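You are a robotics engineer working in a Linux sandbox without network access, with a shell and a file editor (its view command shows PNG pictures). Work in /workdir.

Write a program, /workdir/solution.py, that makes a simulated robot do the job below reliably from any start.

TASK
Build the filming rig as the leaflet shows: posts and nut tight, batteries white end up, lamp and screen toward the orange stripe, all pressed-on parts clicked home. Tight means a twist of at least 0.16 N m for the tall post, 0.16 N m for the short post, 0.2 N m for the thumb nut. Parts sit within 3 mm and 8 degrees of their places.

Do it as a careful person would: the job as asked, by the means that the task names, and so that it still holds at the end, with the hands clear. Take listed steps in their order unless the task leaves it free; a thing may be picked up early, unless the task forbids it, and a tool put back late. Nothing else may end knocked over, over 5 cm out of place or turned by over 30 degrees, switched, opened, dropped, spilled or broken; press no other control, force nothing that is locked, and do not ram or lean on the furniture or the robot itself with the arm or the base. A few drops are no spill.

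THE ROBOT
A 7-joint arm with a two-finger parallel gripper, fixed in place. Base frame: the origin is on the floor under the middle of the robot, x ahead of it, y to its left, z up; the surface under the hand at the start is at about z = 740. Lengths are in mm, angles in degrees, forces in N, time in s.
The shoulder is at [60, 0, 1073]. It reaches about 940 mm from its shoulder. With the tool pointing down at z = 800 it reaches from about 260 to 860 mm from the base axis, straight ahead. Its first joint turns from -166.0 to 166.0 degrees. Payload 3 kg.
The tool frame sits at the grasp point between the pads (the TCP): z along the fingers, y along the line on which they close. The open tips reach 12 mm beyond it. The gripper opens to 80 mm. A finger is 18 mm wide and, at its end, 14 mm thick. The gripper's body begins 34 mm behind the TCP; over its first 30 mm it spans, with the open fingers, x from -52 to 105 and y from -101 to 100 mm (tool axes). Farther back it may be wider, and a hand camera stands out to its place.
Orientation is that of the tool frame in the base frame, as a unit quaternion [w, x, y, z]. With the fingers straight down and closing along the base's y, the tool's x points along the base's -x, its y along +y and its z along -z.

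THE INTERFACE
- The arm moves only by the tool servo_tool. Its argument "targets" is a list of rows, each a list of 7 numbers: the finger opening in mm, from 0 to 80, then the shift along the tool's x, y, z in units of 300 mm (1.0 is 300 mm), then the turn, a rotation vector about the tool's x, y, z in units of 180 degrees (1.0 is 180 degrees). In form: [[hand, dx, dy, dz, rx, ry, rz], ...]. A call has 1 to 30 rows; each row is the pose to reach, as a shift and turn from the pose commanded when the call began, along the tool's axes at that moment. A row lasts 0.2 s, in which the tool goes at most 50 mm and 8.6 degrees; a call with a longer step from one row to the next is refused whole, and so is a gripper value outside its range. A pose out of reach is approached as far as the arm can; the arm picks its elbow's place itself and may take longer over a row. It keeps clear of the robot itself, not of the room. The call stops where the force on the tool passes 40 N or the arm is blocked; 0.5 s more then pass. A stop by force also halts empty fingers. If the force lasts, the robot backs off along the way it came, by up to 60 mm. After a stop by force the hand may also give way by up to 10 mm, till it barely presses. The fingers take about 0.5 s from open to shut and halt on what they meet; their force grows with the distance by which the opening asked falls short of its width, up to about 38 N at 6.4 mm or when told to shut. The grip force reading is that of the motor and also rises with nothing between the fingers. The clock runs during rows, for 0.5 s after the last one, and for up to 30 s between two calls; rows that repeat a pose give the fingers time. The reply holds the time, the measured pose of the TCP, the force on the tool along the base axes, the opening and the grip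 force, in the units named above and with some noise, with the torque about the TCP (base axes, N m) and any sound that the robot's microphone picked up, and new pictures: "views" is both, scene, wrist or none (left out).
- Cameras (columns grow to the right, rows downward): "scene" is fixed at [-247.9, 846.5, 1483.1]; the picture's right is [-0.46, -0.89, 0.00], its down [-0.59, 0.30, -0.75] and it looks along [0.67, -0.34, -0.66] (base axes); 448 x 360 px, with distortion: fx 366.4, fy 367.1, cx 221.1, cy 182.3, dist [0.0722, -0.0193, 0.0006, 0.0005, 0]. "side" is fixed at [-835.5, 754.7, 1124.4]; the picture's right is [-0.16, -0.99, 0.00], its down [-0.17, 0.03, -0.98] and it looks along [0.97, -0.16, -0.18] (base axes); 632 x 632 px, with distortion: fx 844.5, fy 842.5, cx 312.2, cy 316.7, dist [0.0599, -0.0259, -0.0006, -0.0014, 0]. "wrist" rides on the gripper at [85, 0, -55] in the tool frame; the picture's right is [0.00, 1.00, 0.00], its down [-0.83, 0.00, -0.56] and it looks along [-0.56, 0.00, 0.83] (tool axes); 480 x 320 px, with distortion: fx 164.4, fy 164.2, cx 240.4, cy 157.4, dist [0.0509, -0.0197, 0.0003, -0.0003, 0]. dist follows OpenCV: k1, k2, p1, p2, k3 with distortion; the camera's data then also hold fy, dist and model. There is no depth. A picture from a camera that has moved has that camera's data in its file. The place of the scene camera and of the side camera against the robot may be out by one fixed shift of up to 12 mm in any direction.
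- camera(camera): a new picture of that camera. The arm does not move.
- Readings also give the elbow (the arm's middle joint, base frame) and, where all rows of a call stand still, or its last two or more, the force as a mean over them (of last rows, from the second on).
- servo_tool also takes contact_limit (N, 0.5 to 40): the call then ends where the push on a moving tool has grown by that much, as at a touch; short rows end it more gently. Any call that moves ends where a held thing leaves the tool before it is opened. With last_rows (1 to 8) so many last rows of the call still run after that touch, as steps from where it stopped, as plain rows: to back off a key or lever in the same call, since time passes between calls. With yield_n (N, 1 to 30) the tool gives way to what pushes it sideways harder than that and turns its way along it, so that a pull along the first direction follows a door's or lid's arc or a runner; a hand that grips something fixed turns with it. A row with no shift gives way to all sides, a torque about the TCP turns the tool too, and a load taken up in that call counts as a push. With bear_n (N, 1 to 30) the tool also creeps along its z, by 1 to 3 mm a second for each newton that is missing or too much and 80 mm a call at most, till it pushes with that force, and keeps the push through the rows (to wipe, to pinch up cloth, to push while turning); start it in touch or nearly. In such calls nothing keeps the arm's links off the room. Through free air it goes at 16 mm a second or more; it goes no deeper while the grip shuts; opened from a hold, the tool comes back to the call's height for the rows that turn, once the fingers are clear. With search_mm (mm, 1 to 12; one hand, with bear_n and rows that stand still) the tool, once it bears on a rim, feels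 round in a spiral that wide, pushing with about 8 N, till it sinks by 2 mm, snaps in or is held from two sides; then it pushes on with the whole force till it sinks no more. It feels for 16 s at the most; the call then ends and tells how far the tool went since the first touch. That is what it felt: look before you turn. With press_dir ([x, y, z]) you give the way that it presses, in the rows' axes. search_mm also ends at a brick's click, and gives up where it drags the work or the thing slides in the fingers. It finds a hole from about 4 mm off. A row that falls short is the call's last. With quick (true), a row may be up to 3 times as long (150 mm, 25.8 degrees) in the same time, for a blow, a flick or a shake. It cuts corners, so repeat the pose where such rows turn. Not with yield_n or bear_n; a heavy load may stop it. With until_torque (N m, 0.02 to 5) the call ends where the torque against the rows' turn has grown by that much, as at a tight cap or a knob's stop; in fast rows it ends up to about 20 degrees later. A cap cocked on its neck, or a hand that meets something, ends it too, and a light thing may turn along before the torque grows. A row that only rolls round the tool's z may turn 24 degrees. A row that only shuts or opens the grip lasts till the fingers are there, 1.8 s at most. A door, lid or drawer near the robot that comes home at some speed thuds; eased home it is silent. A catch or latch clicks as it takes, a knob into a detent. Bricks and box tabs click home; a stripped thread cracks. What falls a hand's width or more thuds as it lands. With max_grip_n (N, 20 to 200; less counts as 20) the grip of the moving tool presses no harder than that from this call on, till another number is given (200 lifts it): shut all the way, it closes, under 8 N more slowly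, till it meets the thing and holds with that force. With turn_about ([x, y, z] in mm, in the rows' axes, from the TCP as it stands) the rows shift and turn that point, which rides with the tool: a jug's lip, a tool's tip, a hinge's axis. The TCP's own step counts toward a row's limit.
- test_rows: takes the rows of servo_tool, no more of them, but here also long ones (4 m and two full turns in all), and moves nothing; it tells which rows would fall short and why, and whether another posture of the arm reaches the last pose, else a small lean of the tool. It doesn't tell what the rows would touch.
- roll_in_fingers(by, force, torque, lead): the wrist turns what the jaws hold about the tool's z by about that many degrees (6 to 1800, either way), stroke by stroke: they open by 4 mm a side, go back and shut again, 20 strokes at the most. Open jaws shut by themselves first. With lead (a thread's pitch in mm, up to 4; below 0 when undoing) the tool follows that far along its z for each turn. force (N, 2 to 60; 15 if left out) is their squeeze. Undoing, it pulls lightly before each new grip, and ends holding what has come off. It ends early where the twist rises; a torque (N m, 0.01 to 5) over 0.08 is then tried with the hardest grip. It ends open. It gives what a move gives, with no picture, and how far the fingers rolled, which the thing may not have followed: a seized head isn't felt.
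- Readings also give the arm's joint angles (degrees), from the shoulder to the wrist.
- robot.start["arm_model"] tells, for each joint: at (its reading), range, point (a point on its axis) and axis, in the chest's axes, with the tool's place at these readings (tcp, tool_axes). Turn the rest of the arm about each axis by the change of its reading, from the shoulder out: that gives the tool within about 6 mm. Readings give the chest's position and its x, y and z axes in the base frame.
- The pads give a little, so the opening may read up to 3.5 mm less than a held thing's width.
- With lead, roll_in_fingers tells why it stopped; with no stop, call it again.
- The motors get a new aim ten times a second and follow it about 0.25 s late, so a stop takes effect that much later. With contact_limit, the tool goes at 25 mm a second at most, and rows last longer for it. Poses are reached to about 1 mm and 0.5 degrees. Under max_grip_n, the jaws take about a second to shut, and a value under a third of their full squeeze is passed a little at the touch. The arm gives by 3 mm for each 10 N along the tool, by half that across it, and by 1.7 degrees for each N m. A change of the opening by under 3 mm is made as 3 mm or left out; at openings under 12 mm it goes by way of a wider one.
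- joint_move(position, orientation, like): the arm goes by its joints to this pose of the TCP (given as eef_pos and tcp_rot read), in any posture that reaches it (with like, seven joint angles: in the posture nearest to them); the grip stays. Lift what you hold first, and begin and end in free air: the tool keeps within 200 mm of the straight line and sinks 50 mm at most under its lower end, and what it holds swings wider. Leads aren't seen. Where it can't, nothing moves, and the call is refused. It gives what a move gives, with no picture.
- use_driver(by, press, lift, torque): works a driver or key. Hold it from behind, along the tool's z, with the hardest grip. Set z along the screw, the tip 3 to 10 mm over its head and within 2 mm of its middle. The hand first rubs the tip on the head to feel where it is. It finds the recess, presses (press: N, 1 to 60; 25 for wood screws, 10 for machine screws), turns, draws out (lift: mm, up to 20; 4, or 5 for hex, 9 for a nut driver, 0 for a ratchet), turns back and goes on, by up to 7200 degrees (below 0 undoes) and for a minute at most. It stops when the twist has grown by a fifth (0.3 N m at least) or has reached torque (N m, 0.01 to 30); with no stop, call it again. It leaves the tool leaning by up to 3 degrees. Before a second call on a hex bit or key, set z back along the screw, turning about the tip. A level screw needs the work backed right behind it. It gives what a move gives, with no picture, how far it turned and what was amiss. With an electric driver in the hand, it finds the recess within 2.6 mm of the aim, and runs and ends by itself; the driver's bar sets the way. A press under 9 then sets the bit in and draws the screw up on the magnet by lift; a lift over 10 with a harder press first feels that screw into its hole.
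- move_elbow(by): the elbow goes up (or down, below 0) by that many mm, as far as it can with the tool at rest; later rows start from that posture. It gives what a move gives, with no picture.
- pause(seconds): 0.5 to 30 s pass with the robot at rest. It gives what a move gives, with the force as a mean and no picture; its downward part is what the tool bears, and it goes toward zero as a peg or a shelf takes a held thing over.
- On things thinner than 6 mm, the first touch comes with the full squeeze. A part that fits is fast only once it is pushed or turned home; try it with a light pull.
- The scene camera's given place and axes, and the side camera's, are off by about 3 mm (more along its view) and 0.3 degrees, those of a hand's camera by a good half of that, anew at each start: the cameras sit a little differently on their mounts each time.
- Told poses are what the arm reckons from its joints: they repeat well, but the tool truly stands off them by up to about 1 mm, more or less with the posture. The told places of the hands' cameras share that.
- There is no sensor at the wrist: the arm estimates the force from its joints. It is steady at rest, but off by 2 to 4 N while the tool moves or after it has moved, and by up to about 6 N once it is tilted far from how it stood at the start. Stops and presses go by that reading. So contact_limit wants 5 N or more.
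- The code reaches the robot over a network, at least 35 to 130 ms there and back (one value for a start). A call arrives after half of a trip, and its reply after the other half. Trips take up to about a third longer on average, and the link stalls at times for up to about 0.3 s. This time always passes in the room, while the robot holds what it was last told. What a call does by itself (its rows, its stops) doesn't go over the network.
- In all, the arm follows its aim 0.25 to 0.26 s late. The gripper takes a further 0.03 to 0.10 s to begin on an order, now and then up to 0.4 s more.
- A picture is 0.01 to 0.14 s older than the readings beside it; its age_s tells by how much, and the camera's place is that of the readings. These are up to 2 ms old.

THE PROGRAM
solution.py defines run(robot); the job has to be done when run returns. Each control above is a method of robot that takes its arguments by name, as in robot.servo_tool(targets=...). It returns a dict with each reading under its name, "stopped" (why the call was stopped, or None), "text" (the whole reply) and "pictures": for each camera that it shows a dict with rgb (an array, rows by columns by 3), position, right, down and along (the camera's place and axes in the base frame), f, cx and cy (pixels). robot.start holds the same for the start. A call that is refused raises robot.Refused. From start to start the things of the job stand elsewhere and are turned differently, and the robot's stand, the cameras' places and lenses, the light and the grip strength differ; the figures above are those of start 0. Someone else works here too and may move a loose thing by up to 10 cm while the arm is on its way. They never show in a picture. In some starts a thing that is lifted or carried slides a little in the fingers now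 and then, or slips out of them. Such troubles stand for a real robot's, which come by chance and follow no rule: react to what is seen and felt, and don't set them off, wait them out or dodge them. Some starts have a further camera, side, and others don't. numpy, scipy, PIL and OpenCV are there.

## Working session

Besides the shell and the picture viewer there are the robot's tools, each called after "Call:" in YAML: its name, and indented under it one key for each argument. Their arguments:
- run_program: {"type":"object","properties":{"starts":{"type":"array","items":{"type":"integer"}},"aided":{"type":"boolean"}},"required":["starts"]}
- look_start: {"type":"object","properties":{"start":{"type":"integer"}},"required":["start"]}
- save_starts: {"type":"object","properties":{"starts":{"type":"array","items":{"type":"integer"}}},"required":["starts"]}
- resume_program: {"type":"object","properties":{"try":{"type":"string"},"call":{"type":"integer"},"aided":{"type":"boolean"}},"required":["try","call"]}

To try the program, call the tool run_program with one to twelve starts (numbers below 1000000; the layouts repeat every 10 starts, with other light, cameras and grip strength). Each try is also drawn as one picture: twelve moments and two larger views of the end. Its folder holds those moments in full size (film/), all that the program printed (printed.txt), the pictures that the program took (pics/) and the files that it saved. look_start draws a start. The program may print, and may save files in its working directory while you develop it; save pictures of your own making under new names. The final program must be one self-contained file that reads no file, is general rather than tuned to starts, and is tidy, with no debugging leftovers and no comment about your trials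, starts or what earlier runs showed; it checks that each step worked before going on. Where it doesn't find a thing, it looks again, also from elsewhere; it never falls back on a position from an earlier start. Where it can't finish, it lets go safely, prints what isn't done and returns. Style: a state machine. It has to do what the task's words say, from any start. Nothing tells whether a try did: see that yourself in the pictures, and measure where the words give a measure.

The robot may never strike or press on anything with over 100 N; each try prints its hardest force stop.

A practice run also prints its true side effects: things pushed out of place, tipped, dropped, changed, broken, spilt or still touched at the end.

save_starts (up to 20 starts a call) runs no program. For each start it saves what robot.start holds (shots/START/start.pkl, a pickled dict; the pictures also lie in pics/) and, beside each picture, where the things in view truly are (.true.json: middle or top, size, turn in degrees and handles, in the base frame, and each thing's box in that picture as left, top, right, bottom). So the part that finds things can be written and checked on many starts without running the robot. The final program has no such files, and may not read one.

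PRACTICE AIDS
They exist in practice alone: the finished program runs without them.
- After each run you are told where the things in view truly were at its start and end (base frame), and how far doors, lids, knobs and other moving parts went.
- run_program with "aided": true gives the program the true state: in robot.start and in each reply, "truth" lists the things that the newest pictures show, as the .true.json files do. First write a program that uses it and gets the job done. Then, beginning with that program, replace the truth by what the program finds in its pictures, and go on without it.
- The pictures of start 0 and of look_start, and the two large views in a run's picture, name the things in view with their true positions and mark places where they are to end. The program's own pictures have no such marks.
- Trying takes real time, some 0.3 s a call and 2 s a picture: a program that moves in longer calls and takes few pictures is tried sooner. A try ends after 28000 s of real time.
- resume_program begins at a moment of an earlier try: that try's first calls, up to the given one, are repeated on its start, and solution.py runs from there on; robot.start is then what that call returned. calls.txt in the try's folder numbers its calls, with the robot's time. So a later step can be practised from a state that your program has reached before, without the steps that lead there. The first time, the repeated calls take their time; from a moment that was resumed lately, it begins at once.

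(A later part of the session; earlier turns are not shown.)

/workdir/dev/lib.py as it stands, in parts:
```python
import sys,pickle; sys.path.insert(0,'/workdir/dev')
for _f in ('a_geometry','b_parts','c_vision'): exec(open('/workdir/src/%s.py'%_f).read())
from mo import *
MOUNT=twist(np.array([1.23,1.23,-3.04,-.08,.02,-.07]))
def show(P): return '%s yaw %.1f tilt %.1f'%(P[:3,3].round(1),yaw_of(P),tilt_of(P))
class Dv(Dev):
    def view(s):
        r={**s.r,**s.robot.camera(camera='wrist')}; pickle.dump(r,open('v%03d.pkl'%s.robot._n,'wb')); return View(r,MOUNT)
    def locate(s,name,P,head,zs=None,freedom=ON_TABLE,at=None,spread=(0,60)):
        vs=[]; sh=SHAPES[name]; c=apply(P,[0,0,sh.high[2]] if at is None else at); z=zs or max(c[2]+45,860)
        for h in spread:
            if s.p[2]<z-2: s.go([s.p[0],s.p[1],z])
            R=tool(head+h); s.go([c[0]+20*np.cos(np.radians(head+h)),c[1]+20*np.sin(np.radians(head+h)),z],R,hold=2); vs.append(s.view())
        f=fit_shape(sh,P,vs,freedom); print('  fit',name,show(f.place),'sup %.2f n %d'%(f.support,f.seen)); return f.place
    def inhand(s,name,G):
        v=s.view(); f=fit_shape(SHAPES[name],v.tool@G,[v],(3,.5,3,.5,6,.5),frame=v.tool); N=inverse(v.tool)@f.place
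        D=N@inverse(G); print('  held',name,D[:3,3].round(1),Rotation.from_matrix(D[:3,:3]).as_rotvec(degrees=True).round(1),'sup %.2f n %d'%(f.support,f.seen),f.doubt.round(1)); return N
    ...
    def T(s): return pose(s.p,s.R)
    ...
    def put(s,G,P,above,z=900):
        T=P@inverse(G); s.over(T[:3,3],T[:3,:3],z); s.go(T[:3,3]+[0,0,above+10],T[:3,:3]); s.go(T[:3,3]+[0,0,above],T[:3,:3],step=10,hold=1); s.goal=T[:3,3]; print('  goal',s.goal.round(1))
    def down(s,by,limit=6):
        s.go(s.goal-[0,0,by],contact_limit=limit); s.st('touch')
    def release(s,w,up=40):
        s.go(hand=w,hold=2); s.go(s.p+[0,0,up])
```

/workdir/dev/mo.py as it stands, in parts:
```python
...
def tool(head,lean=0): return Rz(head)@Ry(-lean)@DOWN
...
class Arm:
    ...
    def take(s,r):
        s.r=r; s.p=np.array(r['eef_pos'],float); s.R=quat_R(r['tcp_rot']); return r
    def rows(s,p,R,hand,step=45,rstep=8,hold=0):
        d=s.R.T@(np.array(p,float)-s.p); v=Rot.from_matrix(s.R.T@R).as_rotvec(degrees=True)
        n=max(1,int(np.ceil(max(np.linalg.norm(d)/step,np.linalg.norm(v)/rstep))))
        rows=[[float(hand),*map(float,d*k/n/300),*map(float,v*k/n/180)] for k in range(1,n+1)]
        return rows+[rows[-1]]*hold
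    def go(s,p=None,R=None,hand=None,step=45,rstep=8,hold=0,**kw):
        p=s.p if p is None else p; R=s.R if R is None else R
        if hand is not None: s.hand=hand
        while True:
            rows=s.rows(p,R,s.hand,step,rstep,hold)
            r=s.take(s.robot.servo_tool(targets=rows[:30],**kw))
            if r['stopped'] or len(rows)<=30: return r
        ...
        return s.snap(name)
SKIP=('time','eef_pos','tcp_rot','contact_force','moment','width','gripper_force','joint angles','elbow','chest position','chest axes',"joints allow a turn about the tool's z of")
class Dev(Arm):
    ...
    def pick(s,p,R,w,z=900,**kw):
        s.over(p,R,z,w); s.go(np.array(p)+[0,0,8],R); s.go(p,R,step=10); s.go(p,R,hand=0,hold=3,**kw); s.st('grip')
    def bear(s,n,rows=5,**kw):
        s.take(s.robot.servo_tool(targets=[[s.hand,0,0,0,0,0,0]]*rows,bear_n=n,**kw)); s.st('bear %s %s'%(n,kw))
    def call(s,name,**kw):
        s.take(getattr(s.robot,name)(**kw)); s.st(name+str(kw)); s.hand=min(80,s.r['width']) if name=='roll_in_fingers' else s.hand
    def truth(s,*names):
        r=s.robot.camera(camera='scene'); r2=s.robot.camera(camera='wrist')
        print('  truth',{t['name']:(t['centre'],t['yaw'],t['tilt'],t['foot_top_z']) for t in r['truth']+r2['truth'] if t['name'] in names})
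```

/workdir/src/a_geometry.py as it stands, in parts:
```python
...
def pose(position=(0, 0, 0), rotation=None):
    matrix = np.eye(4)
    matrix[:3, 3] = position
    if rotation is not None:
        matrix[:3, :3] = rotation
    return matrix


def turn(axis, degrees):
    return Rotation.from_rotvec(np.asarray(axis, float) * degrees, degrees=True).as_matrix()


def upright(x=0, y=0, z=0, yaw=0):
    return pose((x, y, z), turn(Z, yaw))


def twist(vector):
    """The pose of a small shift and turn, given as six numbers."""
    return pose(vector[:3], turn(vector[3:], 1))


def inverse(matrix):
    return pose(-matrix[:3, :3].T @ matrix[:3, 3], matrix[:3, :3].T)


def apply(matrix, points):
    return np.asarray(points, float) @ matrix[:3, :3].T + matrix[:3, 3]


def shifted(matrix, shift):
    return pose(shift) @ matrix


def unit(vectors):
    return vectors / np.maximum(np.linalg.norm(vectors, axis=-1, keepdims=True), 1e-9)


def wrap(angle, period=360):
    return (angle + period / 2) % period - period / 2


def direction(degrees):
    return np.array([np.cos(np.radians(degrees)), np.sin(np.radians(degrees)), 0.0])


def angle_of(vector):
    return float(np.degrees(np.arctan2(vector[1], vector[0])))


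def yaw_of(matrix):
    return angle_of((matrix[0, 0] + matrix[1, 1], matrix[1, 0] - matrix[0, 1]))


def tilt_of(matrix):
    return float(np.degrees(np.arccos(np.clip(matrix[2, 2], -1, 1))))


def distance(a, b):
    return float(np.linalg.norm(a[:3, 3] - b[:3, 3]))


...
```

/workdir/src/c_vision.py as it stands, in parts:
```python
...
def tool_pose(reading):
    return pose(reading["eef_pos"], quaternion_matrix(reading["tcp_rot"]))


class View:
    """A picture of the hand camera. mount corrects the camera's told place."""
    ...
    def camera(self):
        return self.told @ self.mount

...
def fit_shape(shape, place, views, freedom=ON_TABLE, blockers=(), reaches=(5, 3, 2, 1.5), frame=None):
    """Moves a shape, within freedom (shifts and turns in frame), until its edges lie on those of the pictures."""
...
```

```bash
cd /workdir; head -9 runs/011_start7/printed.txt | cut -c1-300; tail -3 runs/011_start7/calls.txt
```

```text
#2 roll_in_fingers{'by': 720, 'force': 15, 'torque': 0.25, 'lead': 1.3} t 221.4 [669.5, 14.9, 777.2] F [-0.6, -0.4, 0.4] M [0.04, -0.06, -0.06] w 38.8 0.1 j7 -58.8 ['mean force: [-1.03, -0.15, 0.23]', 'fingers rolled: 31.0', 'strokes: 2', 'stopped: the twist at the wrist rose to the torque asked for
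  fit plate [658.8 150.9 740.5] yaw -89.7 tilt 0.0 sup 0.63 n 853
  fit cradle [604.7 524.9 740.5] yaw -86.5 tilt 0.0 sup 0.76 n 579
#19 grip t 243.2 [636.7, 526.1, 812.5] F [-2.2, -1.1, 1.6] M [-0.04, -0.18, 0.07] w 43.7 34.7 j7 43.5 ['mean force: [-1.81, -1.0, 1.78]'] 
  held cradle [-0.7 -0.2  0.3] [ 0.   0.4 -0. ] sup 0.72 n 271 [0.5 0.1 0.3 0.2 0.5 0.2]
  goal [688.3 150.2 823.7]
#26 touch t 251.8 [688.6, 150.2, 823.7] F [-1.3, -1.4, 1.0] M [0.02, 0.0, 0.07] w 43.7 34.0 j7 16.2 ["stopped in row 1: the force on the tool changed by as much as was asked; the commanded pose now lies on the row's line, as fa"] 
#27 bear 10 {'search_mm': 3} t 260.6 [690.5, 150.2, 823.9] F [-0.7, 0.3, 0.0] M [0.0, 0.01, 0.0] w 43.7 33.8 j7 18.3 ['mean force: [-1.1, -1.35, 7.53]', 'the tool went since the first touch: [1.7, 0.0, 0.4]', 'stopped in row 5: it sank and bears again, or is held from two sides; the commanded pose i
  truth {'rig plate': ([659.0, 150.0, 757.0], -90.0, 0, [740.0, 774.0]), 'phone cradle': ([657.0, 150.0, 799.0], -91.0, 0, [751.0, 846.0])}
101 320.8 s camera
102 320.9 s camera
103 321.9 s pause
```

```bash
cd /workdir; cat >> dev/lib.py <<'E'
    def spin(s,axis,by,step=8,dz=0,hold=0,**kw):
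        n=int(np.ceil(abs(by)/step)); T=s.T; rows=[]
        for k in range(1,n+1):
            M=inverse(T)@pose(axis)@upright(0,0,dz*k/n,by*k/n)@pose(-np.array(axis))@T
            rows.append([s.hand,*map(float,M[:3,3]/300),*map(float,Rotation.from_matrix(M[:3,:3]).as_rotvec()/np.pi)])
        s.take(s.robot.servo_tool(targets=rows+rows[-1:]*hold,**kw)); return -wrap(yaw_of(s.T@inverse(T)))
    def hold(s,n=3,**kw): s.take(s.robot.servo_tool(targets=[[s.hand,0,0,0,0,0,0]]*n,**kw))
    def b(s,tag):
        r=s.r; print(tag,r['eef_pos'],'F',r['contact_force'],'M',r['moment'],'w',r['width'],r['gripper_force'],(r['stopped'] or '')[:70],r.get('sound',''),r.get('heard',''))
E
cat > solution.py <<'E'
exec(open('/workdir/dev/lib.py').read())
def run(robot):
    a=Dv(robot); a.release(60,70)
    PL=upright(658.9,150.7,740.5,-89.7)
    P=a.locate('nut',upright(475,265,740.5),0,810)
    a.pick(apply(P,[0,0,17]),tool(0,18),44,820); G=inverse(a.T)@P; a.go(a.p+[0,0,30]); a.inhand('nut',G)
    N=PL@upright(*BOSS,PLATE_TOP+12.2,90+40); a.put(G,N,14,830); a.down(0); 
    a.bear(10,search_mm=4,press_dir=list(map(float,a.R.T@-Z)));a.truth('thumb nut')
    axis=apply(a.T@G,[0,0,0]); print(axis,N[:3,3]); a.go(a.p-[0,0,1]); tot=0
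    for k in range(22):
        a.b('  pre'); d=a.spin(axis,-80,dz=-.3,until_torque=0.15); tot+=d; a.b('%d %.0f %.0f'%(robot._n,d,tot))
        if a.r['stopped']: break
        a.hand=34; a.hold(1); a.spin(axis,d); a.hand=0; a.hold(1,max_grip_n=20)
    a.truth('thumb nut','phone cradle','rig plate'); a.call('pause',seconds=0.5)
E
```

```text
(no output)
```

Call:
resume_program:
  try: "011_start7"
  call: 71
  aided: true

```text
start 7: the program ran to its end; ended at 297 s after 30 calls; force stops 0; side effects: rig nut is still touched; picture: runs/012_start7/film.png
truly, at the start (base frame, mm): rig plate middle [660.0, 150.0, 757.0], turned -90.0 degrees; phone cradle middle [604.0, 525.0, 788.0], turned -86.0 degrees; smartphone middle [804.0, -194.0, 781.0], turned -59.0 degrees; microphone middle [751.0, -285.0, 795.0], turned -59.0 degrees; lamp filter middle [763.0, -219.0, 790.0], turned -59.0 degrees; battery middle [694.0, -191.0, 770.0], turned -59.0 degrees; battery middle [720.0, -233.0, 770.0], turned -59.0 degrees; tall post middle [602.0, 363.0, 776.0], turned 99.0 degrees; short post middle [386.0, 18.0, 764.0], turned 84.0 degrees; thumb nut middle [475.0, 265.0, 749.0], turned 78.0 degrees; video lamp middle [675.0, 383.0, 777.0], turned -106.0 degrees; battery cover middle [497.0, 347.0, 749.0], turned -123.0 degrees; top clamp middle [542.0, 236.0, 751.0], turned -107.0 degrees; microphone holder middle [536.0, -109.0, 762.0], turned -85.0 degrees; windscreen middle [410.0, -151.0, 762.0], turned -70.0 degrees; parts block middle [763.0, -219.0, 752.0], turned -59.0 degrees
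truly, at the end (base frame, mm): rig plate middle [659.0, 151.0, 757.0], turned -90.0 degrees; phone cradle middle [657.0, 151.0, 799.0], turned -91.0 degrees; microphone middle [751.0, -285.0, 795.0], turned -59.0 degrees; lamp filter middle [763.0, -219.0, 790.0], turned -59.0 degrees; battery middle [694.0, -191.0, 770.0], turned -59.0 degrees; battery middle [720.0, -233.0, 770.0], turned -59.0 degrees; tall post middle [668.0, 286.0, 788.0], turned 99.0 degrees; short post middle [669.0, 16.0, 775.0], turned 86.0 degrees; thumb nut middle [637.0, 151.0, 778.0], turned 28.0 degrees; video lamp middle [675.0, 383.0, 777.0], turned -106.0 degrees; battery cover middle [497.0, 347.0, 749.0], turned -123.0 degrees; top clamp middle [542.0, 236.0, 751.0], turned -107.0 degrees; microphone holder middle [536.0, -109.0, 762.0], turned -85.0 degrees; windscreen middle [410.0, -151.0, 762.0], turned -70.0 degrees; leaflet middle [859.0, 162.0, 873.0], turned -92.0 degrees; parts block middle [763.0, -219.0, 752.0], turned -59.0 degrees
  fit nut [476.  264.4 740.5] yaw 0.0 tilt 0.0 sup 0.71 n 135
#12 grip t 274.0 [476.9, 264.3, 757.4] F [-0.9, -0.7, 0.6] M [-0.1, 0.05, -0.01] w 23.6 34.0 j7 70.9 ['mean force: [-1.15, -0.75, 0.59]'] 
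  held nut [-1.9  0.3  0.9] [-0.1 -4.9  0. ] sup 0.88 n 38 [0.8 0.3 0.6 0.5 0.8 0.5]
  goal [638.2 151.1 780.8]
#19 touch t 280.5 [638.4, 150.8, 790.5] F [-1.5, -2.3, 1.5] M [0.08, 0.19, 0.02] w 23.6 33.9 j7 -9.2 ["stopped in row 1: the force on the tool changed by as much as was asked; the commanded pose now lies on the row's line, as fa"] 
#20 bear 10 {'search_mm': 4, 'press_dir': [0.3083253427605411, -0.003679333476129379, 0.9512738541118254]} t 286.1 [637.2, 150.0, 786.3] F [-0.1, -3.3, 0.4] M [0.13, 0.12, 0.17] w 23.6 34.2 j7 -9.1 ['mean force: [-0.82, -3.63, 6.97]', 'the tool went since the first touch: [-1.2, -0.6, -4.5]', 'stopped in row 5: it sank and bears again, or is held from two sides; the commanded pose is now the measured one'] 
  truth {'thumb nut': ([637.0, 151.0, 778.0], 116.0, 0, [769.0, 788.0])}
[636.37714497 149.37540401 769.40750887] [637.40029472 150.58742678 763.9       ]
  pre [637.2, 150.0, 786.3] F [-0.4, -2.8, 2.0] M [0.13, 0.11, 0.17] w 23.6 33.8   
24 80 80 [637.3, 149.5, 786.4] F [-3.9, 1.9, 3.3] M [-0.16, -0.08, -0.01] w 23.6 33.9   
  pre [637.2, 150.2, 784.9] F [-0.1, -1.1, -0.7] M [0.21, 0.16, -0.2] w 23.9 19.4   
28 8 88 [637.2, 150.2, 784.9] F [-0.7, -1.4, 0.3] M [0.09, -0.14, -0.07] w 23.9 19.9 stopped in row 3: the torque grew by the amount asked; the commanded p  
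  truth {'rig plate': ([659.0, 151.0, 757.0], -90.0, 0, [740.0, 774.0]), 'phone cradle': ([657.0, 151.0, 799.0], -91.0, 0, [751.0, 846.0]), 'thumb nut': ([637.0, 151.0, 778.0], 28.0, 0, [769.0, 788.0])}
#31 pause{'seconds': 0.5} t 297.4 [637.2, 150.2, 784.9] F [-1.4, 0.2, 0.0] M [0.1, -0.13, -0.1] w 23.9 19.3 j7 -1.9 ['mean force: [-1.4, 0.08, 0.05]']
```

```bash
cd /workdir; head -20 runs/012_start7/printed.txt | cut -c1-260
```

```text
  fit nut [476.  264.4 740.5] yaw 0.0 tilt 0.0 sup 0.71 n 135
#12 grip t 274.0 [476.9, 264.3, 757.4] F [-0.9, -0.7, 0.6] M [-0.1, 0.05, -0.01] w 23.6 34.0 j7 70.9 ['mean force: [-1.15, -0.75, 0.59]'] 
  held nut [-1.9  0.3  0.9] [-0.1 -4.9  0. ] sup 0.88 n 38 [0.8 0.3 0.6 0.5 0.8 0.5]
  goal [638.2 151.1 780.8]
#19 touch t 280.5 [638.4, 150.8, 790.5] F [-1.5, -2.3, 1.5] M [0.08, 0.19, 0.02] w 23.6 33.9 j7 -9.2 ["stopped in row 1: the force on the tool changed by as much as was asked; the commanded pose now lies on the row's line, as fa"] 
#20 bear 10 {'search_mm': 4, 'press_dir': [0.3083253427605411, -0.003679333476129379, 0.9512738541118254]} t 286.1 [637.2, 150.0, 786.3] F [-0.1, -3.3, 0.4] M [0.13, 0.12, 0.17] w 23.6 34.2 j7 -9.1 ['mean force: [-0.82, -3.63, 6.97]', 'the tool went since the 
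  truth {'thumb nut': ([637.0, 151.0, 778.0], 116.0, 0, [769.0, 788.0])}
[636.37714497 149.37540401 769.40750887] [637.40029472 150.58742678 763.9       ]
  pre [637.2, 150.0, 786.3] F [-0.4, -2.8, 2.0] M [0.13, 0.11, 0.17] w 23.6 33.8   
24 80 80 [637.3, 149.5, 786.4] F [-3.9, 1.9, 3.3] M [-0.16, -0.08, -0.01] w 23.6 33.9   
  pre [637.2, 150.2, 784.9] F [-0.1, -1.1, -0.7] M [0.21, 0.16, -0.2] w 23.9 19.4   
28 8 88 [637.2, 150.2, 784.9] F [-0.7, -1.4, 0.3] M [0.09, -0.14, -0.07] w 23.9 19.9 stopped in row 3: the torque grew by the amount asked; the commanded p  
  truth {'rig plate': ([659.0, 151.0, 757.0], -90.0, 0, [740.0, 774.0]), 'phone cradle': ([657.0, 151.0, 799.0], -91.0, 0, [751.0, 846.0]), 'thumb nut': ([637.0, 151.0, 778.0], 28.0, 0, [769.0, 788.0])}
#31 pause{'seconds': 0.5} t 297.4 [637.2, 150.2, 784.9] F [-1.4, 0.2, 0.0] M [0.1, -0.13, -0.1] w 23.9 19.3 j7 -1.9 ['mean force: [-1.4, 0.08, 0.05]'] 
```

```bash
cd /workdir; tail -4 runs/012_start7/calls.txt
cat > solution.py <<'E'
exec(open('/workdir/dev/lib.py').read())
def run(robot):
    a=Dv(robot); axis=np.array([637.2,150.2,770]); tot=88; a.hand=0
    d=a.spin(axis,-72); tot+=d; h=80
    for k in range(14):
        a.hand=34; a.hold(1); a.spin(axis,80); a.hand=0; a.hold(1,max_grip_n=20); m=[a.r['moment'][2]]
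        if tot<880:
            tot+=a.spin(axis,-80,dz=-.28); m.append(a.r['moment'][2])
        else:
            for j in range(8): tot+=a.spin(axis,-10,step=5); m.append(a.r['moment'][2])
        ex=[l[:60] for l in a.r['text'].split('\n') if l.split(':')[0] not in SKIP]
        t=[t for t in robot.camera(camera='wrist')['truth'] if t['name']=='thumb nut'] if tot>800 else 0
        print(robot._n,'%.0f'%tot,m,a.r['eef_pos'][2],a.r['contact_force'],ex,t and (t[0]['yaw'],t[0]['foot_top_z']))
    a.call('pause',seconds=0.5)
E
```

```text
98 296.2 s servo_tool
99 296.2 s camera
100 296.3 s camera
101 297.4 s pause
```

Call:
resume_program:
  try: "012_start7"
  call: 101
  aided: true

```text
start 7: the program ran to its end; ended at 437 s after 100 calls; force stops 0; side effects: rig nut is still touched; picture: runs/013_start7/film.png
truly, at the start (base frame, mm): rig plate middle [660.0, 150.0, 757.0], turned -90.0 degrees; phone cradle middle [604.0, 525.0, 788.0], turned -86.0 degrees; smartphone middle [804.0, -194.0, 781.0], turned -59.0 degrees; microphone middle [751.0, -285.0, 795.0], turned -59.0 degrees; lamp filter middle [763.0, -219.0, 790.0], turned -59.0 degrees; battery middle [694.0, -191.0, 770.0], turned -59.0 degrees; battery middle [720.0, -233.0, 770.0], turned -59.0 degrees; tall post middle [602.0, 363.0, 776.0], turned 99.0 degrees; short post middle [386.0, 18.0, 764.0], turned 84.0 degrees; thumb nut middle [475.0, 265.0, 749.0], turned 78.0 degrees; video lamp middle [675.0, 383.0, 777.0], turned -106.0 degrees; battery cover middle [497.0, 347.0, 749.0], turned -123.0 degrees; top clamp middle [542.0, 236.0, 751.0], turned -107.0 degrees; microphone holder middle [536.0, -109.0, 762.0], turned -85.0 degrees; windscreen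 middle [410.0, -151.0, 762.0], turned -70.0 degrees; parts block middle [763.0, -219.0, 752.0], turned -59.0 degrees
truly, at the end (base frame, mm): rig plate middle [658.0, 151.0, 757.0], turned -90.0 degrees; phone cradle middle [656.0, 153.0, 799.0], turned -84.0 degrees; smartphone middle [804.0, -194.0, 781.0], turned -59.0 degrees; microphone middle [751.0, -285.0, 795.0], turned -59.0 degrees; lamp filter middle [763.0, -219.0, 790.0], turned -59.0 degrees; battery middle [694.0, -191.0, 770.0], turned -59.0 degrees; battery middle [720.0, -233.0, 770.0], turned -59.0 degrees; tall post middle [668.0, 286.0, 788.0], turned 99.0 degrees; short post middle [668.0, 16.0, 775.0], turned 86.0 degrees; thumb nut middle [636.0, 151.0, 775.0], turned -86.0 degrees; video lamp middle [675.0, 383.0, 777.0], turned -106.0 degrees; battery cover middle [497.0, 347.0, 749.0], turned -123.0 degrees; top clamp middle [542.0, 236.0, 751.0], turned -107.0 degrees; microphone holder middle [536.0, -109.0, 762.0], turned -85.0 degrees; windscreen middle [410.0, -151.0, 762.0], turned -70.0 degrees; leaflet middle [859.0, 162.0, 873.0], turned -92.0 degrees
6 240 [-0.14, 0.0] 785.5 [-3.4, -2.2, 1.9] [] 0
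10 320 [-0.04, -0.04] 785.4 [0.0, -3.9, 3.5] [] 0
14 400 [-0.24, 0.0] 784.3 [-3.2, -0.5, 1.1] [] 0
18 480 [0.01, 0.01] 783.9 [1.3, -2.7, 2.2] [] 0
22 560 [0.11, -0.03] 783.6 [-3.4, -2.9, 0.3] [] 0
26 640 [0.01, 0.02] 783.5 [0.3, -3.0, 0.8] [] 0
30 721 [-0.04, -0.07] 783.5 [-3.6, 2.8, 0.2] [] 0
35 801 [-0.07, -0.1] 783.3 [-5.9, 1.2, 0.8] [] (34.0, [767.0, 786.0])
40 882 [0.01, -0.02] 783.4 [-4.0, 1.8, 2.9] [] (-47.0, [766.0, 786.0])
52 962 [-0.03, -0.21, -0.03, 0.07, -0.07, 0.14, -0.1, -0.04, 0.1] 782.5 [-5.0, 1.1, -0.7] [] (-127.0, [766.0, 785.0])
64 1042 [-0.07, -0.01, -0.12, 0.12, -0.04, 0.01, 0.23, 0.02, 0.03] 782.3 [-5.7, -0.6, 0.0] [] (152.0, [766.0, 785.0])
76 1122 [-0.01, -0.01, 0.01, 0.11, 0.02, -0.08, 0.09, 0.01, 0.05] 782.7 [-5.2, 1.1, 0.5] [] (69.0, [766.0, 785.0])
88 1202 [-0.08, -0.04, 0.01, 0.11, 0.13, 0.01, -0.04, -0.05, -0.02] 782.0 [-0.3, -1.2, 0.2] [] (-11.0, [766.0, 785.0])
100 1282 [-0.07, -0.04, -0.04, -0.06, -0.01, 0.02, -0.08, -0.12, 0.08] 782.7 [1.4, 2.8, -0.4] [] (-86.0, [765.0, 784.0])
#101 pause{'seconds': 0.5} t 436.6 [643.2, 144.6, 782.7] F [1.9, 2.8, -0.4] M [-0.17, 0.31, 0.04] w 23.6 20.2 j7 55.3 ['mean force: [1.82, 2.8, -0.4]']
```

```bash
cd /workdir; cat > src/e_arm.py <<'E'


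# ---------------------------------------------------------------- the arm

DOWN = np.diag([-1.0, 1.0, -1.0])
UPPER_ARM, FOREARM, WRIST_OFFSET, WRIST_TO_TCP = 326.6, 392.8, 88.0, 207.0
ROLL_RANGE = (-106, 196)  # the heading, counted from the way out from the shoulder, that the last joint allows


class Trouble(Exception):
    """A step did not work."""


def tool_at(position, heading, lean=0.0):
    """The hand points down with its camera behind it, seen along heading, and leans its fingers ahead."""
    return pose(position, turn(Z, heading) @ turn(Y, -lean) @ DOWN)


def attitude(tool):
    """Splits the tool's orientation into a heading and a swing (a level rotation vector) away from straight down."""
    axis = np.cross(-Z, tool[:3, 2])
    swing = unit(axis) * np.degrees(np.arctan2(np.linalg.norm(axis), -tool[2, 2]))
    return yaw_of(turn(swing, -1) @ tool[:3, :3] @ DOWN), swing


def line(start, goal, step=40.0, turn_step=8.0):
    """Poses on the straight way from start to goal."""
    spin = Rotation.from_matrix(goal[:3, :3] @ start[:3, :3].T).as_rotvec(degrees=True)
    count = max(1, int(np.ceil(max(distance(start, goal) / step, np.linalg.norm(spin) / turn_step))))
    return [pose(start[:3, 3] + (goal[:3, 3] - start[:3, 3]) * k / count, turn(spin, k / count) @ start[:3, :3])
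            for k in range(1, count + 1)]


def spun(tool, axis, degrees, rise=0.0):
    """The tool, turned about the upright line through axis."""
    return upright(axis[0], axis[1], rise, degrees) @ pose((-axis[0], -axis[1], 0)) @ tool


class Arm:
    """Moves the robot by poses in the base frame and keeps its newest reading."""

    def __init__(self, robot):
        self.robot = robot
        self.reading = robot.start
        self.aim = self.tool
        self.opening = min(80.0, robot.start["width"])
        self.shoulder = np.array(robot.start["chest position"]) + np.array(robot.start["chest axes"])[0] * 60
        self.mount = np.eye(4)
        self.clicks = 0

    @property
    def tool(self):
        return tool_pose(self.reading)

    @property
    def width(self):
        return self.reading["width"]

    @property
    def force(self):
        return np.array(self.reading.get("mean force", self.reading["contact_force"]), float)

    def bearing(self, point):
        return angle_of(np.asarray(point)[:2] - self.shoulder[:2])

    def radius(self, point):
        return float(np.hypot(*(np.asarray(point)[:2] - self.shoulder[:2])))

    def roll(self, tool):
        return wrap(attitude(tool)[0] - self.bearing(tool[:3, 3]) - 45) + 45

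    def wrist(self, tool):
        flange = tool[:3, 3] - WRIST_TO_TCP * tool[:3, 2]
        home = self.shoulder - flange
        return flange + WRIST_OFFSET * unit(home - (home @ tool[:3, 2]) * tool[:3, 2])

    def spare_reach(self, tool):
        """How much farther the arm could stretch at this pose; below zero if it cannot take it."""
        stretch = np.linalg.norm(self.wrist(tool) - self.shoulder)
        roll = self.roll(tool)
        return min(UPPER_ARM + FOREARM - stretch, stretch - 270, 3 * (roll - ROLL_RANGE[0]), 3 * (ROLL_RANGE[1] - roll))

    def sweep(self, start, goal):
        """Poses from start to goal, round the shoulder, that roll the way the last joint allows."""
        first, last = (np.r_[self.radius(t[:3, 3]), self.bearing(t[:3, 3]), t[2, 3], self.roll(t),
                             turn(Z, -self.bearing(t[:3, 3])) @ attitude(t)[1]] for t in (start, goal))
        change = last - first
        turning = abs(change[1] + change[3]) + np.linalg.norm(change[4:]) + abs(change[1]) * np.linalg.norm(last[4:]) / 57
        count = max(1, int(np.ceil(max(distance(start, goal) / 35, turning / 7.5))))
        poses = []
        for k in range(1, count + 1):
            radius, bearing, height, roll, *swing = first + change * k / count
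            position = np.r_[(self.shoulder + direction(bearing) * radius)[:2], height]
            poses.append(pose(position, turn(Z, bearing) @ turn(swing, 1) @ turn(Z, roll) @ DOWN))
        return poses

    def call(self, name, **arguments):
        self.reading = getattr(self.robot, name)(**arguments)
        self.clicks += self.reading["text"].lower().count("click")
        return self.reading["stopped"]

    def follow(self, poses, opening=None, **options):
        """Goes through the poses; gives the reason if it was stopped."""
        if opening is not None:
            self.opening = float(np.clip(opening, 0, 80))
        steps, last = [], self.aim
        for goal in poses:
            steps += line(last, goal, 45, 8.3)
            last = goal
        while steps:
            relative = [inverse(self.aim) @ step for step in steps[:30]]
            spins = Rotation.from_matrix([r[:3, :3] for r in relative]).as_rotvec() / np.pi
            count = next((k for k, spin in enumerate(spins) if np.linalg.norm(spin) > 0.9), len(spins))
            rows = [[self.opening, *(r[:3, 3] / 300).tolist(), *spin.tolist()] for r, spin in zip(relative[:count], spins)]
            stopped = self.call("servo_tool", targets=rows, **options)
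            if stopped or "bear_n" in options or "out of reach" in self.reading["text"]:
                self.aim = self.tool
                return stopped or ("bear_n" not in options and "out of reach")
            self.aim, steps = steps[count - 1], steps[count:]
        return None

    def fly(self, poses, opening=None):
        """Goes through free air, where the measured pose also corrects the reckoned aim."""
        stopped = self.follow([*poses, poses[-1]], opening)
        if stopped:
            raise Trouble("the arm was stopped on its way: " + stopped)
        error = self.tool @ inverse(self.aim)
        spin = Rotation.from_matrix(error[:3, :3]).as_rotvec(degrees=True)
        self.aim = pose(0.6 * self.aim[:3, 3] + 0.4 * self.tool[:3, 3], turn(spin, 0.4) @ self.aim[:3, :3])

    def hold(self, rows=2, opening=None, **options):
        return self.follow([self.aim] * rows, opening, **options)

    def shut(self, force=200):
        self.hold(1, 0, max_grip_n=force)
        return self.width

    def touch(self, goal, limit=7):
        """Goes slowly toward goal; tells whether it met something."""
        return bool(self.follow(line(self.aim, goal, 4), contact_limit=limit))

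    def bear(self, force, rows=5, **options):
        """Pushes straight down with this force."""
        return self.hold(rows, bear_n=force, press_dir=(self.aim[:3, :3].T @ -Z).tolist(), **options)

    def look(self):
        return View({**self.reading, **self.robot.camera(camera="wrist")}, self.mount)
E
cat > dev/lib2.py <<'E'
import sys,pickle
for _f in ('a_geometry','b_parts','c_vision','e_arm'): exec(open('/workdir/src/%s.py'%_f).read())
MOUNT=twist(np.array([1.23,1.23,-3.04,-.08,.02,-.07]))
SKIP=('time','eef_pos','tcp_rot','contact_force','moment','width','gripper_force','joint angles','elbow','chest position','chest axes',"joints allow a turn about the tool's z of",'mean force','stops so far')
def show(P): return '%s yaw %.1f tilt %.1f'%(P[:3,3].round(1),yaw_of(P),tilt_of(P))
class D(Arm):
    def __init__(s,robot): super().__init__(robot); s.mount=MOUNT
    def st(s,tag=''):
        r=s.reading; ex=[l[:75] for l in r['text'].split('\n') if l.split(':')[0] not in SKIP]
        print('#%d'%(s.robot._n-1),tag,r['eef_pos'],'F',s.force.round(0),'w',r['width'],ex or '')
    def look(s):
        r={**s.reading,**s.robot.camera(camera='wrist')}; pickle.dump(r,open('v%03d.pkl'%(s.robot._n-1),'wb')); return View(r,s.mount)
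    def truth(s,*names):
        r=s.robot.camera(camera='scene'); r2=s.robot.camera(camera='wrist')
        print('  truth',sorted({str((t['name'],t['centre'],t['yaw'],t['tilt'],t['foot_top_z'])) for t in r['truth']+r2['truth'] if t['name'] in names}))
    def over(s,T,z,w=None,above=10):
        up=lambda t:shifted(t,Z*max(0,z-t[2,3]))
        g=shifted(T,Z*above); s.fly([up(s.aim)]); s.fly(s.sweep(s.aim,up(g))+[g],w)
    def locate(s,name,P,head,z,freedom=ON_TABLE,spread=(0,50),at=None):
        vs=[]; sh=SHAPES[name]; c=apply(P,[0,0,sh.high[2]] if at is None else at)
        for h in spread:
            s.over(tool_at(np.r_[(c+20*direction(head+h))[:2],z],head+h),z,None,0); vs.append(s.look())
        f=fit_shape(sh,P,vs,freedom); print('  fit',name,show(f.place),'sup %.2f n %d'%(f.support,f.seen)); return f.place
    def inhand(s,name,G):
        v=s.look(); f=fit_shape(SHAPES[name],v.tool@G,[v],(3,.5,3,.5,6,.5),frame=v.tool); N=inverse(v.tool)@f.place
        D=N@inverse(G); print('  held',name,D[:3,3].round(1),Rotation.from_matrix(D[:3,:3]).as_rotvec(degrees=True).round(1),'sup %.2f n %d'%(f.support,f.seen)); return N
    def grab(s,name,P,at,head,w,z,lean=0,up=30,force=200):
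        T=tool_at(apply(P,at),head,lean); s.over(T,z,w,25)
        if s.touch(T): s.st('HIT')
        s.shut(force); s.st('grip'); G=inverse(s.tool)@P; s.fly(line(s.aim,shifted(s.aim,Z*up),8)); s.inhand(name,G); return G
    def put(s,G,P,above,z,by=0):
        T=P@inverse(G); s.over(T,z,None,above+8); s.fly([shifted(T,Z*above)]); s.touch(shifted(T,-Z*by)); s.st('touch, goal %s'%T[:3,3].round(1)); return T
    def push(s,n,**kw): s.bear(n,**kw); s.st('bear %s %s'%(n,kw))
    def release(s,w,up=40): s.hold(1,w); s.aim=s.tool; s.fly([shifted(s.aim,Z*up)])
    def mz(s,n=6):
        m=[]
        for k in range(n): s.call('pause',seconds=.5); m.append(s.reading['moment'][2])
        return np.mean(m),np.std(m)
E
cat > solution.py <<'E'
exec(open('/workdir/dev/lib2.py').read())
def run(robot):
    a=D(robot); axis=np.array([637.2,150.4]); tot=88; a.hold(1,34)
    base=lambda h,z:tool_at([*axis,z],h,18)
    print(list(a.reading))
    for k in range(24):
        z=786-tot/360*1.0
        a.fly(line(a.aim,base(30,z)),34); a.shut(20); m0=a.mz(5) if tot>1100 else 0
        a.follow(line(a.aim,base(-40,z-.25))); tot+=70
        if tot>1100:
            m=a.mz(5); t=[t for t in robot.camera(camera='wrist')['truth'] if t['name'] in ('thumb nut','phone cradle')]
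            print(robot._n-1,tot,np.round(m0,2),np.round(m,2),a.force.round(0),[(q['yaw'],q['foot_top_z'][0]) for q in t],a.reading.get('sound'))
        a.hold(1,34)
    a.st()
E
```

```text
(no output)
```

Call:
resume_program:
  try: "012_start7"
  call: 101
  aided: true

```text
start 7: the program ran to its end; ended at 571 s after 202 calls; force stops 0; side effects: none; picture: runs/014_start7/film.png
truly, at the start (base frame, mm): rig plate middle [660.0, 150.0, 757.0], turned -90.0 degrees; phone cradle middle [604.0, 525.0, 788.0], turned -86.0 degrees; smartphone middle [804.0, -194.0, 781.0], turned -59.0 degrees; microphone middle [751.0, -285.0, 795.0], turned -59.0 degrees; lamp filter middle [763.0, -219.0, 790.0], turned -59.0 degrees; battery middle [694.0, -191.0, 770.0], turned -59.0 degrees; battery middle [720.0, -233.0, 770.0], turned -59.0 degrees; tall post middle [602.0, 363.0, 776.0], turned 99.0 degrees; short post middle [386.0, 18.0, 764.0], turned 84.0 degrees; thumb nut middle [475.0, 265.0, 749.0], turned 78.0 degrees; video lamp middle [675.0, 383.0, 777.0], turned -106.0 degrees; battery cover middle [497.0, 347.0, 749.0], turned -123.0 degrees; top clamp middle [542.0, 236.0, 751.0], turned -107.0 degrees; microphone holder middle [536.0, -109.0, 762.0], turned -85.0 degrees; windscreen middle [410.0, -151.0, 762.0], turned -70.0 degrees; parts block middle [763.0, -219.0, 752.0], turned -59.0 degrees
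truly, at the end (base frame, mm): rig plate middle [658.0, 151.0, 757.0], turned -90.0 degrees; phone cradle middle [656.0, 151.0, 799.0], turned -91.0 degrees; smartphone middle [804.0, -194.0, 781.0], turned -59.0 degrees; microphone middle [751.0, -285.0, 795.0], turned -59.0 degrees; lamp filter middle [763.0, -219.0, 790.0], turned -59.0 degrees; battery middle [694.0, -191.0, 770.0], turned -59.0 degrees; battery middle [720.0, -233.0, 770.0], turned -59.0 degrees; tall post middle [668.0, 286.0, 788.0], turned 99.0 degrees; short post middle [669.0, 16.0, 775.0], turned 86.0 degrees; thumb nut middle [636.0, 151.0, 774.0], turned 148.0 degrees; video lamp middle [675.0, 383.0, 777.0], turned -106.0 degrees; battery cover middle [497.0, 347.0, 749.0], turned -123.0 degrees; top clamp middle [542.0, 236.0, 751.0], turned -107.0 degrees; microphone holder middle [536.0, -109.0, 762.0], turned -85.0 degrees; windscreen middle [410.0, -151.0, 762.0], turned -70.0 degrees; leaflet middle [859.0, 162.0, 873.0], turned -92.0 degrees
['stopped', 'text', 'time', 'eef_pos', 'tcp_rot', 'contact_force', 'mean force', 'moment', 'width', 'gripper_force', 'joint angles', 'elbow', "joints allow a turn about the tool's z of", 'chest position', 'chest axes', 'truth', 'pictures']
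66 1138 0 [0.06 0.  ] [-2. -5. -0.] [(-91.0, 751.0), (54.0, 766.0)] None
81 1208 [-0.15  0.  ] [-0.02  0.  ] [-2. -5.  3.] [(-91.0, 751.0), (-16.0, 766.0)] None
96 1278 [0.01 0.  ] [0.03 0.01] [-0. -3.  0.] [(-91.0, 751.0), (-85.0, 765.0)] None
111 1348 [0.1 0. ] [0.04 0.01] [ 1. -2.  0.] [(-91.0, 751.0), (-154.0, 765.0)] None
126 1418 [-0.2  0. ] [-0.04  0.  ] [ 1. -2.  4.] [(-91.0, 751.0), (136.0, 765.0)] None
141 1488 [0.08 0.01] [0.02 0.01] [-3. -3.  0.] [(-91.0, 751.0), (66.0, 765.0)] None
156 1558 [-0.14  0.01] [0.03 0.01] [-2. -1.  1.] [(-91.0, 751.0), (-3.0, 765.0)] None
171 1628 [0.09 0.01] [0.18 0.01] [-3. -2. -1.] [(-91.0, 751.0), (-73.0, 764.0)] None
186 1698 [0.04 0.02] [0.15 0.01] [-4. -3.  1.] [(-91.0, 751.0), (-143.0, 764.0)] None
201 1768 [0.08 0.02] [0.16 0.  ] [ 0. -3. -1.] [(-91.0, 751.0), (146.0, 764.0)] None
#202  [637.1, 150.3, 781.4] F [-1. -0.  1.] w 34.2
```

```bash
cd /workdir; tail -1 runs/014_start7/calls.txt
cat > solution.py <<'E'
exec(open('/workdir/dev/lib2.py').read())
def run(robot):
    a=D(robot); axis=np.array([637.0,150.4]); tot=1768; a.hold(1,34)
    base=lambda h,z:tool_at([*axis,z],h,18)
    for k in range(7):
        z=781
        a.fly(line(a.aim,base(30,z)),34); a.shut(20 if k<5 else 200); m=[a.mz(1)[0]]
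        for h in (20,10,0,-10,-20,-30,-40):
            a.follow(line(a.aim,base(h,z))); m.append(a.reading['moment'][2])
            if 'sound' in a.reading['text'] or 'crack' in a.reading['text']: a.st()
        tot+=70
        t=[t for t in robot.camera(camera='wrist')['truth'] if t['name'] in ('thumb nut','phone cradle')]
        print(robot._n-1,tot,np.round(m,2),a.force.round(0),[(q['yaw'],q['foot_top_z'][0]) for q in t])
        a.hold(1,34)
    a.st()
E
```

```text
303 571.4 s servo_tool
```

Call:
resume_program:
  try: "014_start7"
  call: 303
  aided: true

```text
start 7: the program ran to its end; ended at 666 s after 85 calls; force stops 0; side effects: none; picture: runs/015_start7/film.png
truly, at the start (base frame, mm): rig plate middle [660.0, 150.0, 757.0], turned -90.0 degrees; phone cradle middle [604.0, 525.0, 788.0], turned -86.0 degrees; smartphone middle [804.0, -194.0, 781.0], turned -59.0 degrees; microphone middle [751.0, -285.0, 795.0], turned -59.0 degrees; lamp filter middle [763.0, -219.0, 790.0], turned -59.0 degrees; battery middle [694.0, -191.0, 770.0], turned -59.0 degrees; battery middle [720.0, -233.0, 770.0], turned -59.0 degrees; tall post middle [602.0, 363.0, 776.0], turned 99.0 degrees; short post middle [386.0, 18.0, 764.0], turned 84.0 degrees; thumb nut middle [475.0, 265.0, 749.0], turned 78.0 degrees; video lamp middle [675.0, 383.0, 777.0], turned -106.0 degrees; battery cover middle [497.0, 347.0, 749.0], turned -123.0 degrees; top clamp middle [542.0, 236.0, 751.0], turned -107.0 degrees; microphone holder middle [536.0, -109.0, 762.0], turned -85.0 degrees; windscreen middle [410.0, -151.0, 762.0], turned -70.0 degrees; parts block middle [763.0, -219.0, 752.0], turned -59.0 degrees
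truly, at the end (base frame, mm): rig plate middle [658.0, 151.0, 757.0], turned -90.0 degrees; phone cradle middle [656.0, 151.0, 799.0], turned -91.0 degrees; smartphone middle [804.0, -194.0, 781.0], turned -59.0 degrees; microphone middle [751.0, -285.0, 795.0], turned -59.0 degrees; lamp filter middle [763.0, -219.0, 790.0], turned -59.0 degrees; battery middle [694.0, -191.0, 770.0], turned -59.0 degrees; battery middle [720.0, -233.0, 770.0], turned -59.0 degrees; tall post middle [668.0, 286.0, 788.0], turned 99.0 degrees; short post middle [668.0, 16.0, 775.0], turned 86.0 degrees; thumb nut middle [636.0, 151.0, 772.0], turned 95.0 degrees; video lamp middle [675.0, 383.0, 777.0], turned -106.0 degrees; battery cover middle [497.0, 347.0, 749.0], turned -123.0 degrees; top clamp middle [542.0, 236.0, 751.0], turned -107.0 degrees; microphone holder middle [536.0, -109.0, 762.0], turned -85.0 degrees; windscreen middle [410.0, -151.0, 762.0], turned -70.0 degrees; leaflet middle [859.0, 162.0, 873.0], turned -92.0 degrees
12 1838 [ 0.02 -0.03  0.01  0.08  0.1   0.13 -0.03  0.  ] [-2. -4.  0.] [(-91.0, 751.0), (77.0, 764.0)]
24 1908 [ 0.34  0.13  0.23  0.15 -0.08 -0.02  0.04 -0.03] [-1. -2.  0.] [(-91.0, 751.0), (6.0, 764.0)]
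36 1978 [ 0.07  0.01  0.04  0.01  0.02  0.   -0.01  0.04] [-0. -1.  1.] [(-91.0, 751.0), (-64.0, 763.0)]
48 2048 [ 0.22  0.03  0.15  0.12  0.07  0.02 -0.02  0.07] [-1. -2.  1.] [(-91.0, 751.0), (-134.0, 763.0)]
60 2118 [ 0.06  0.05  0.04  0.03 -0.01  0.02  0.05  0.03] [ 1. -4.  5.] [(-91.0, 751.0), (156.0, 763.0)]
72 2188 [0.06 0.18 0.1  0.05 0.14 0.25 0.35 0.3 ] [-4. -2.  2.] [(-91.0, 751.0), (104.0, 763.0)]
84 2258 [ 0.06  0.61  0.38 -0.03  0.32  0.34  0.11  0.34] [ 0. -3. -0.] [(-91.0, 751.0), (95.0, 763.0)]
#85  [636.9, 149.8, 781.5] F [-1. -2. -0.] w 33.8
```

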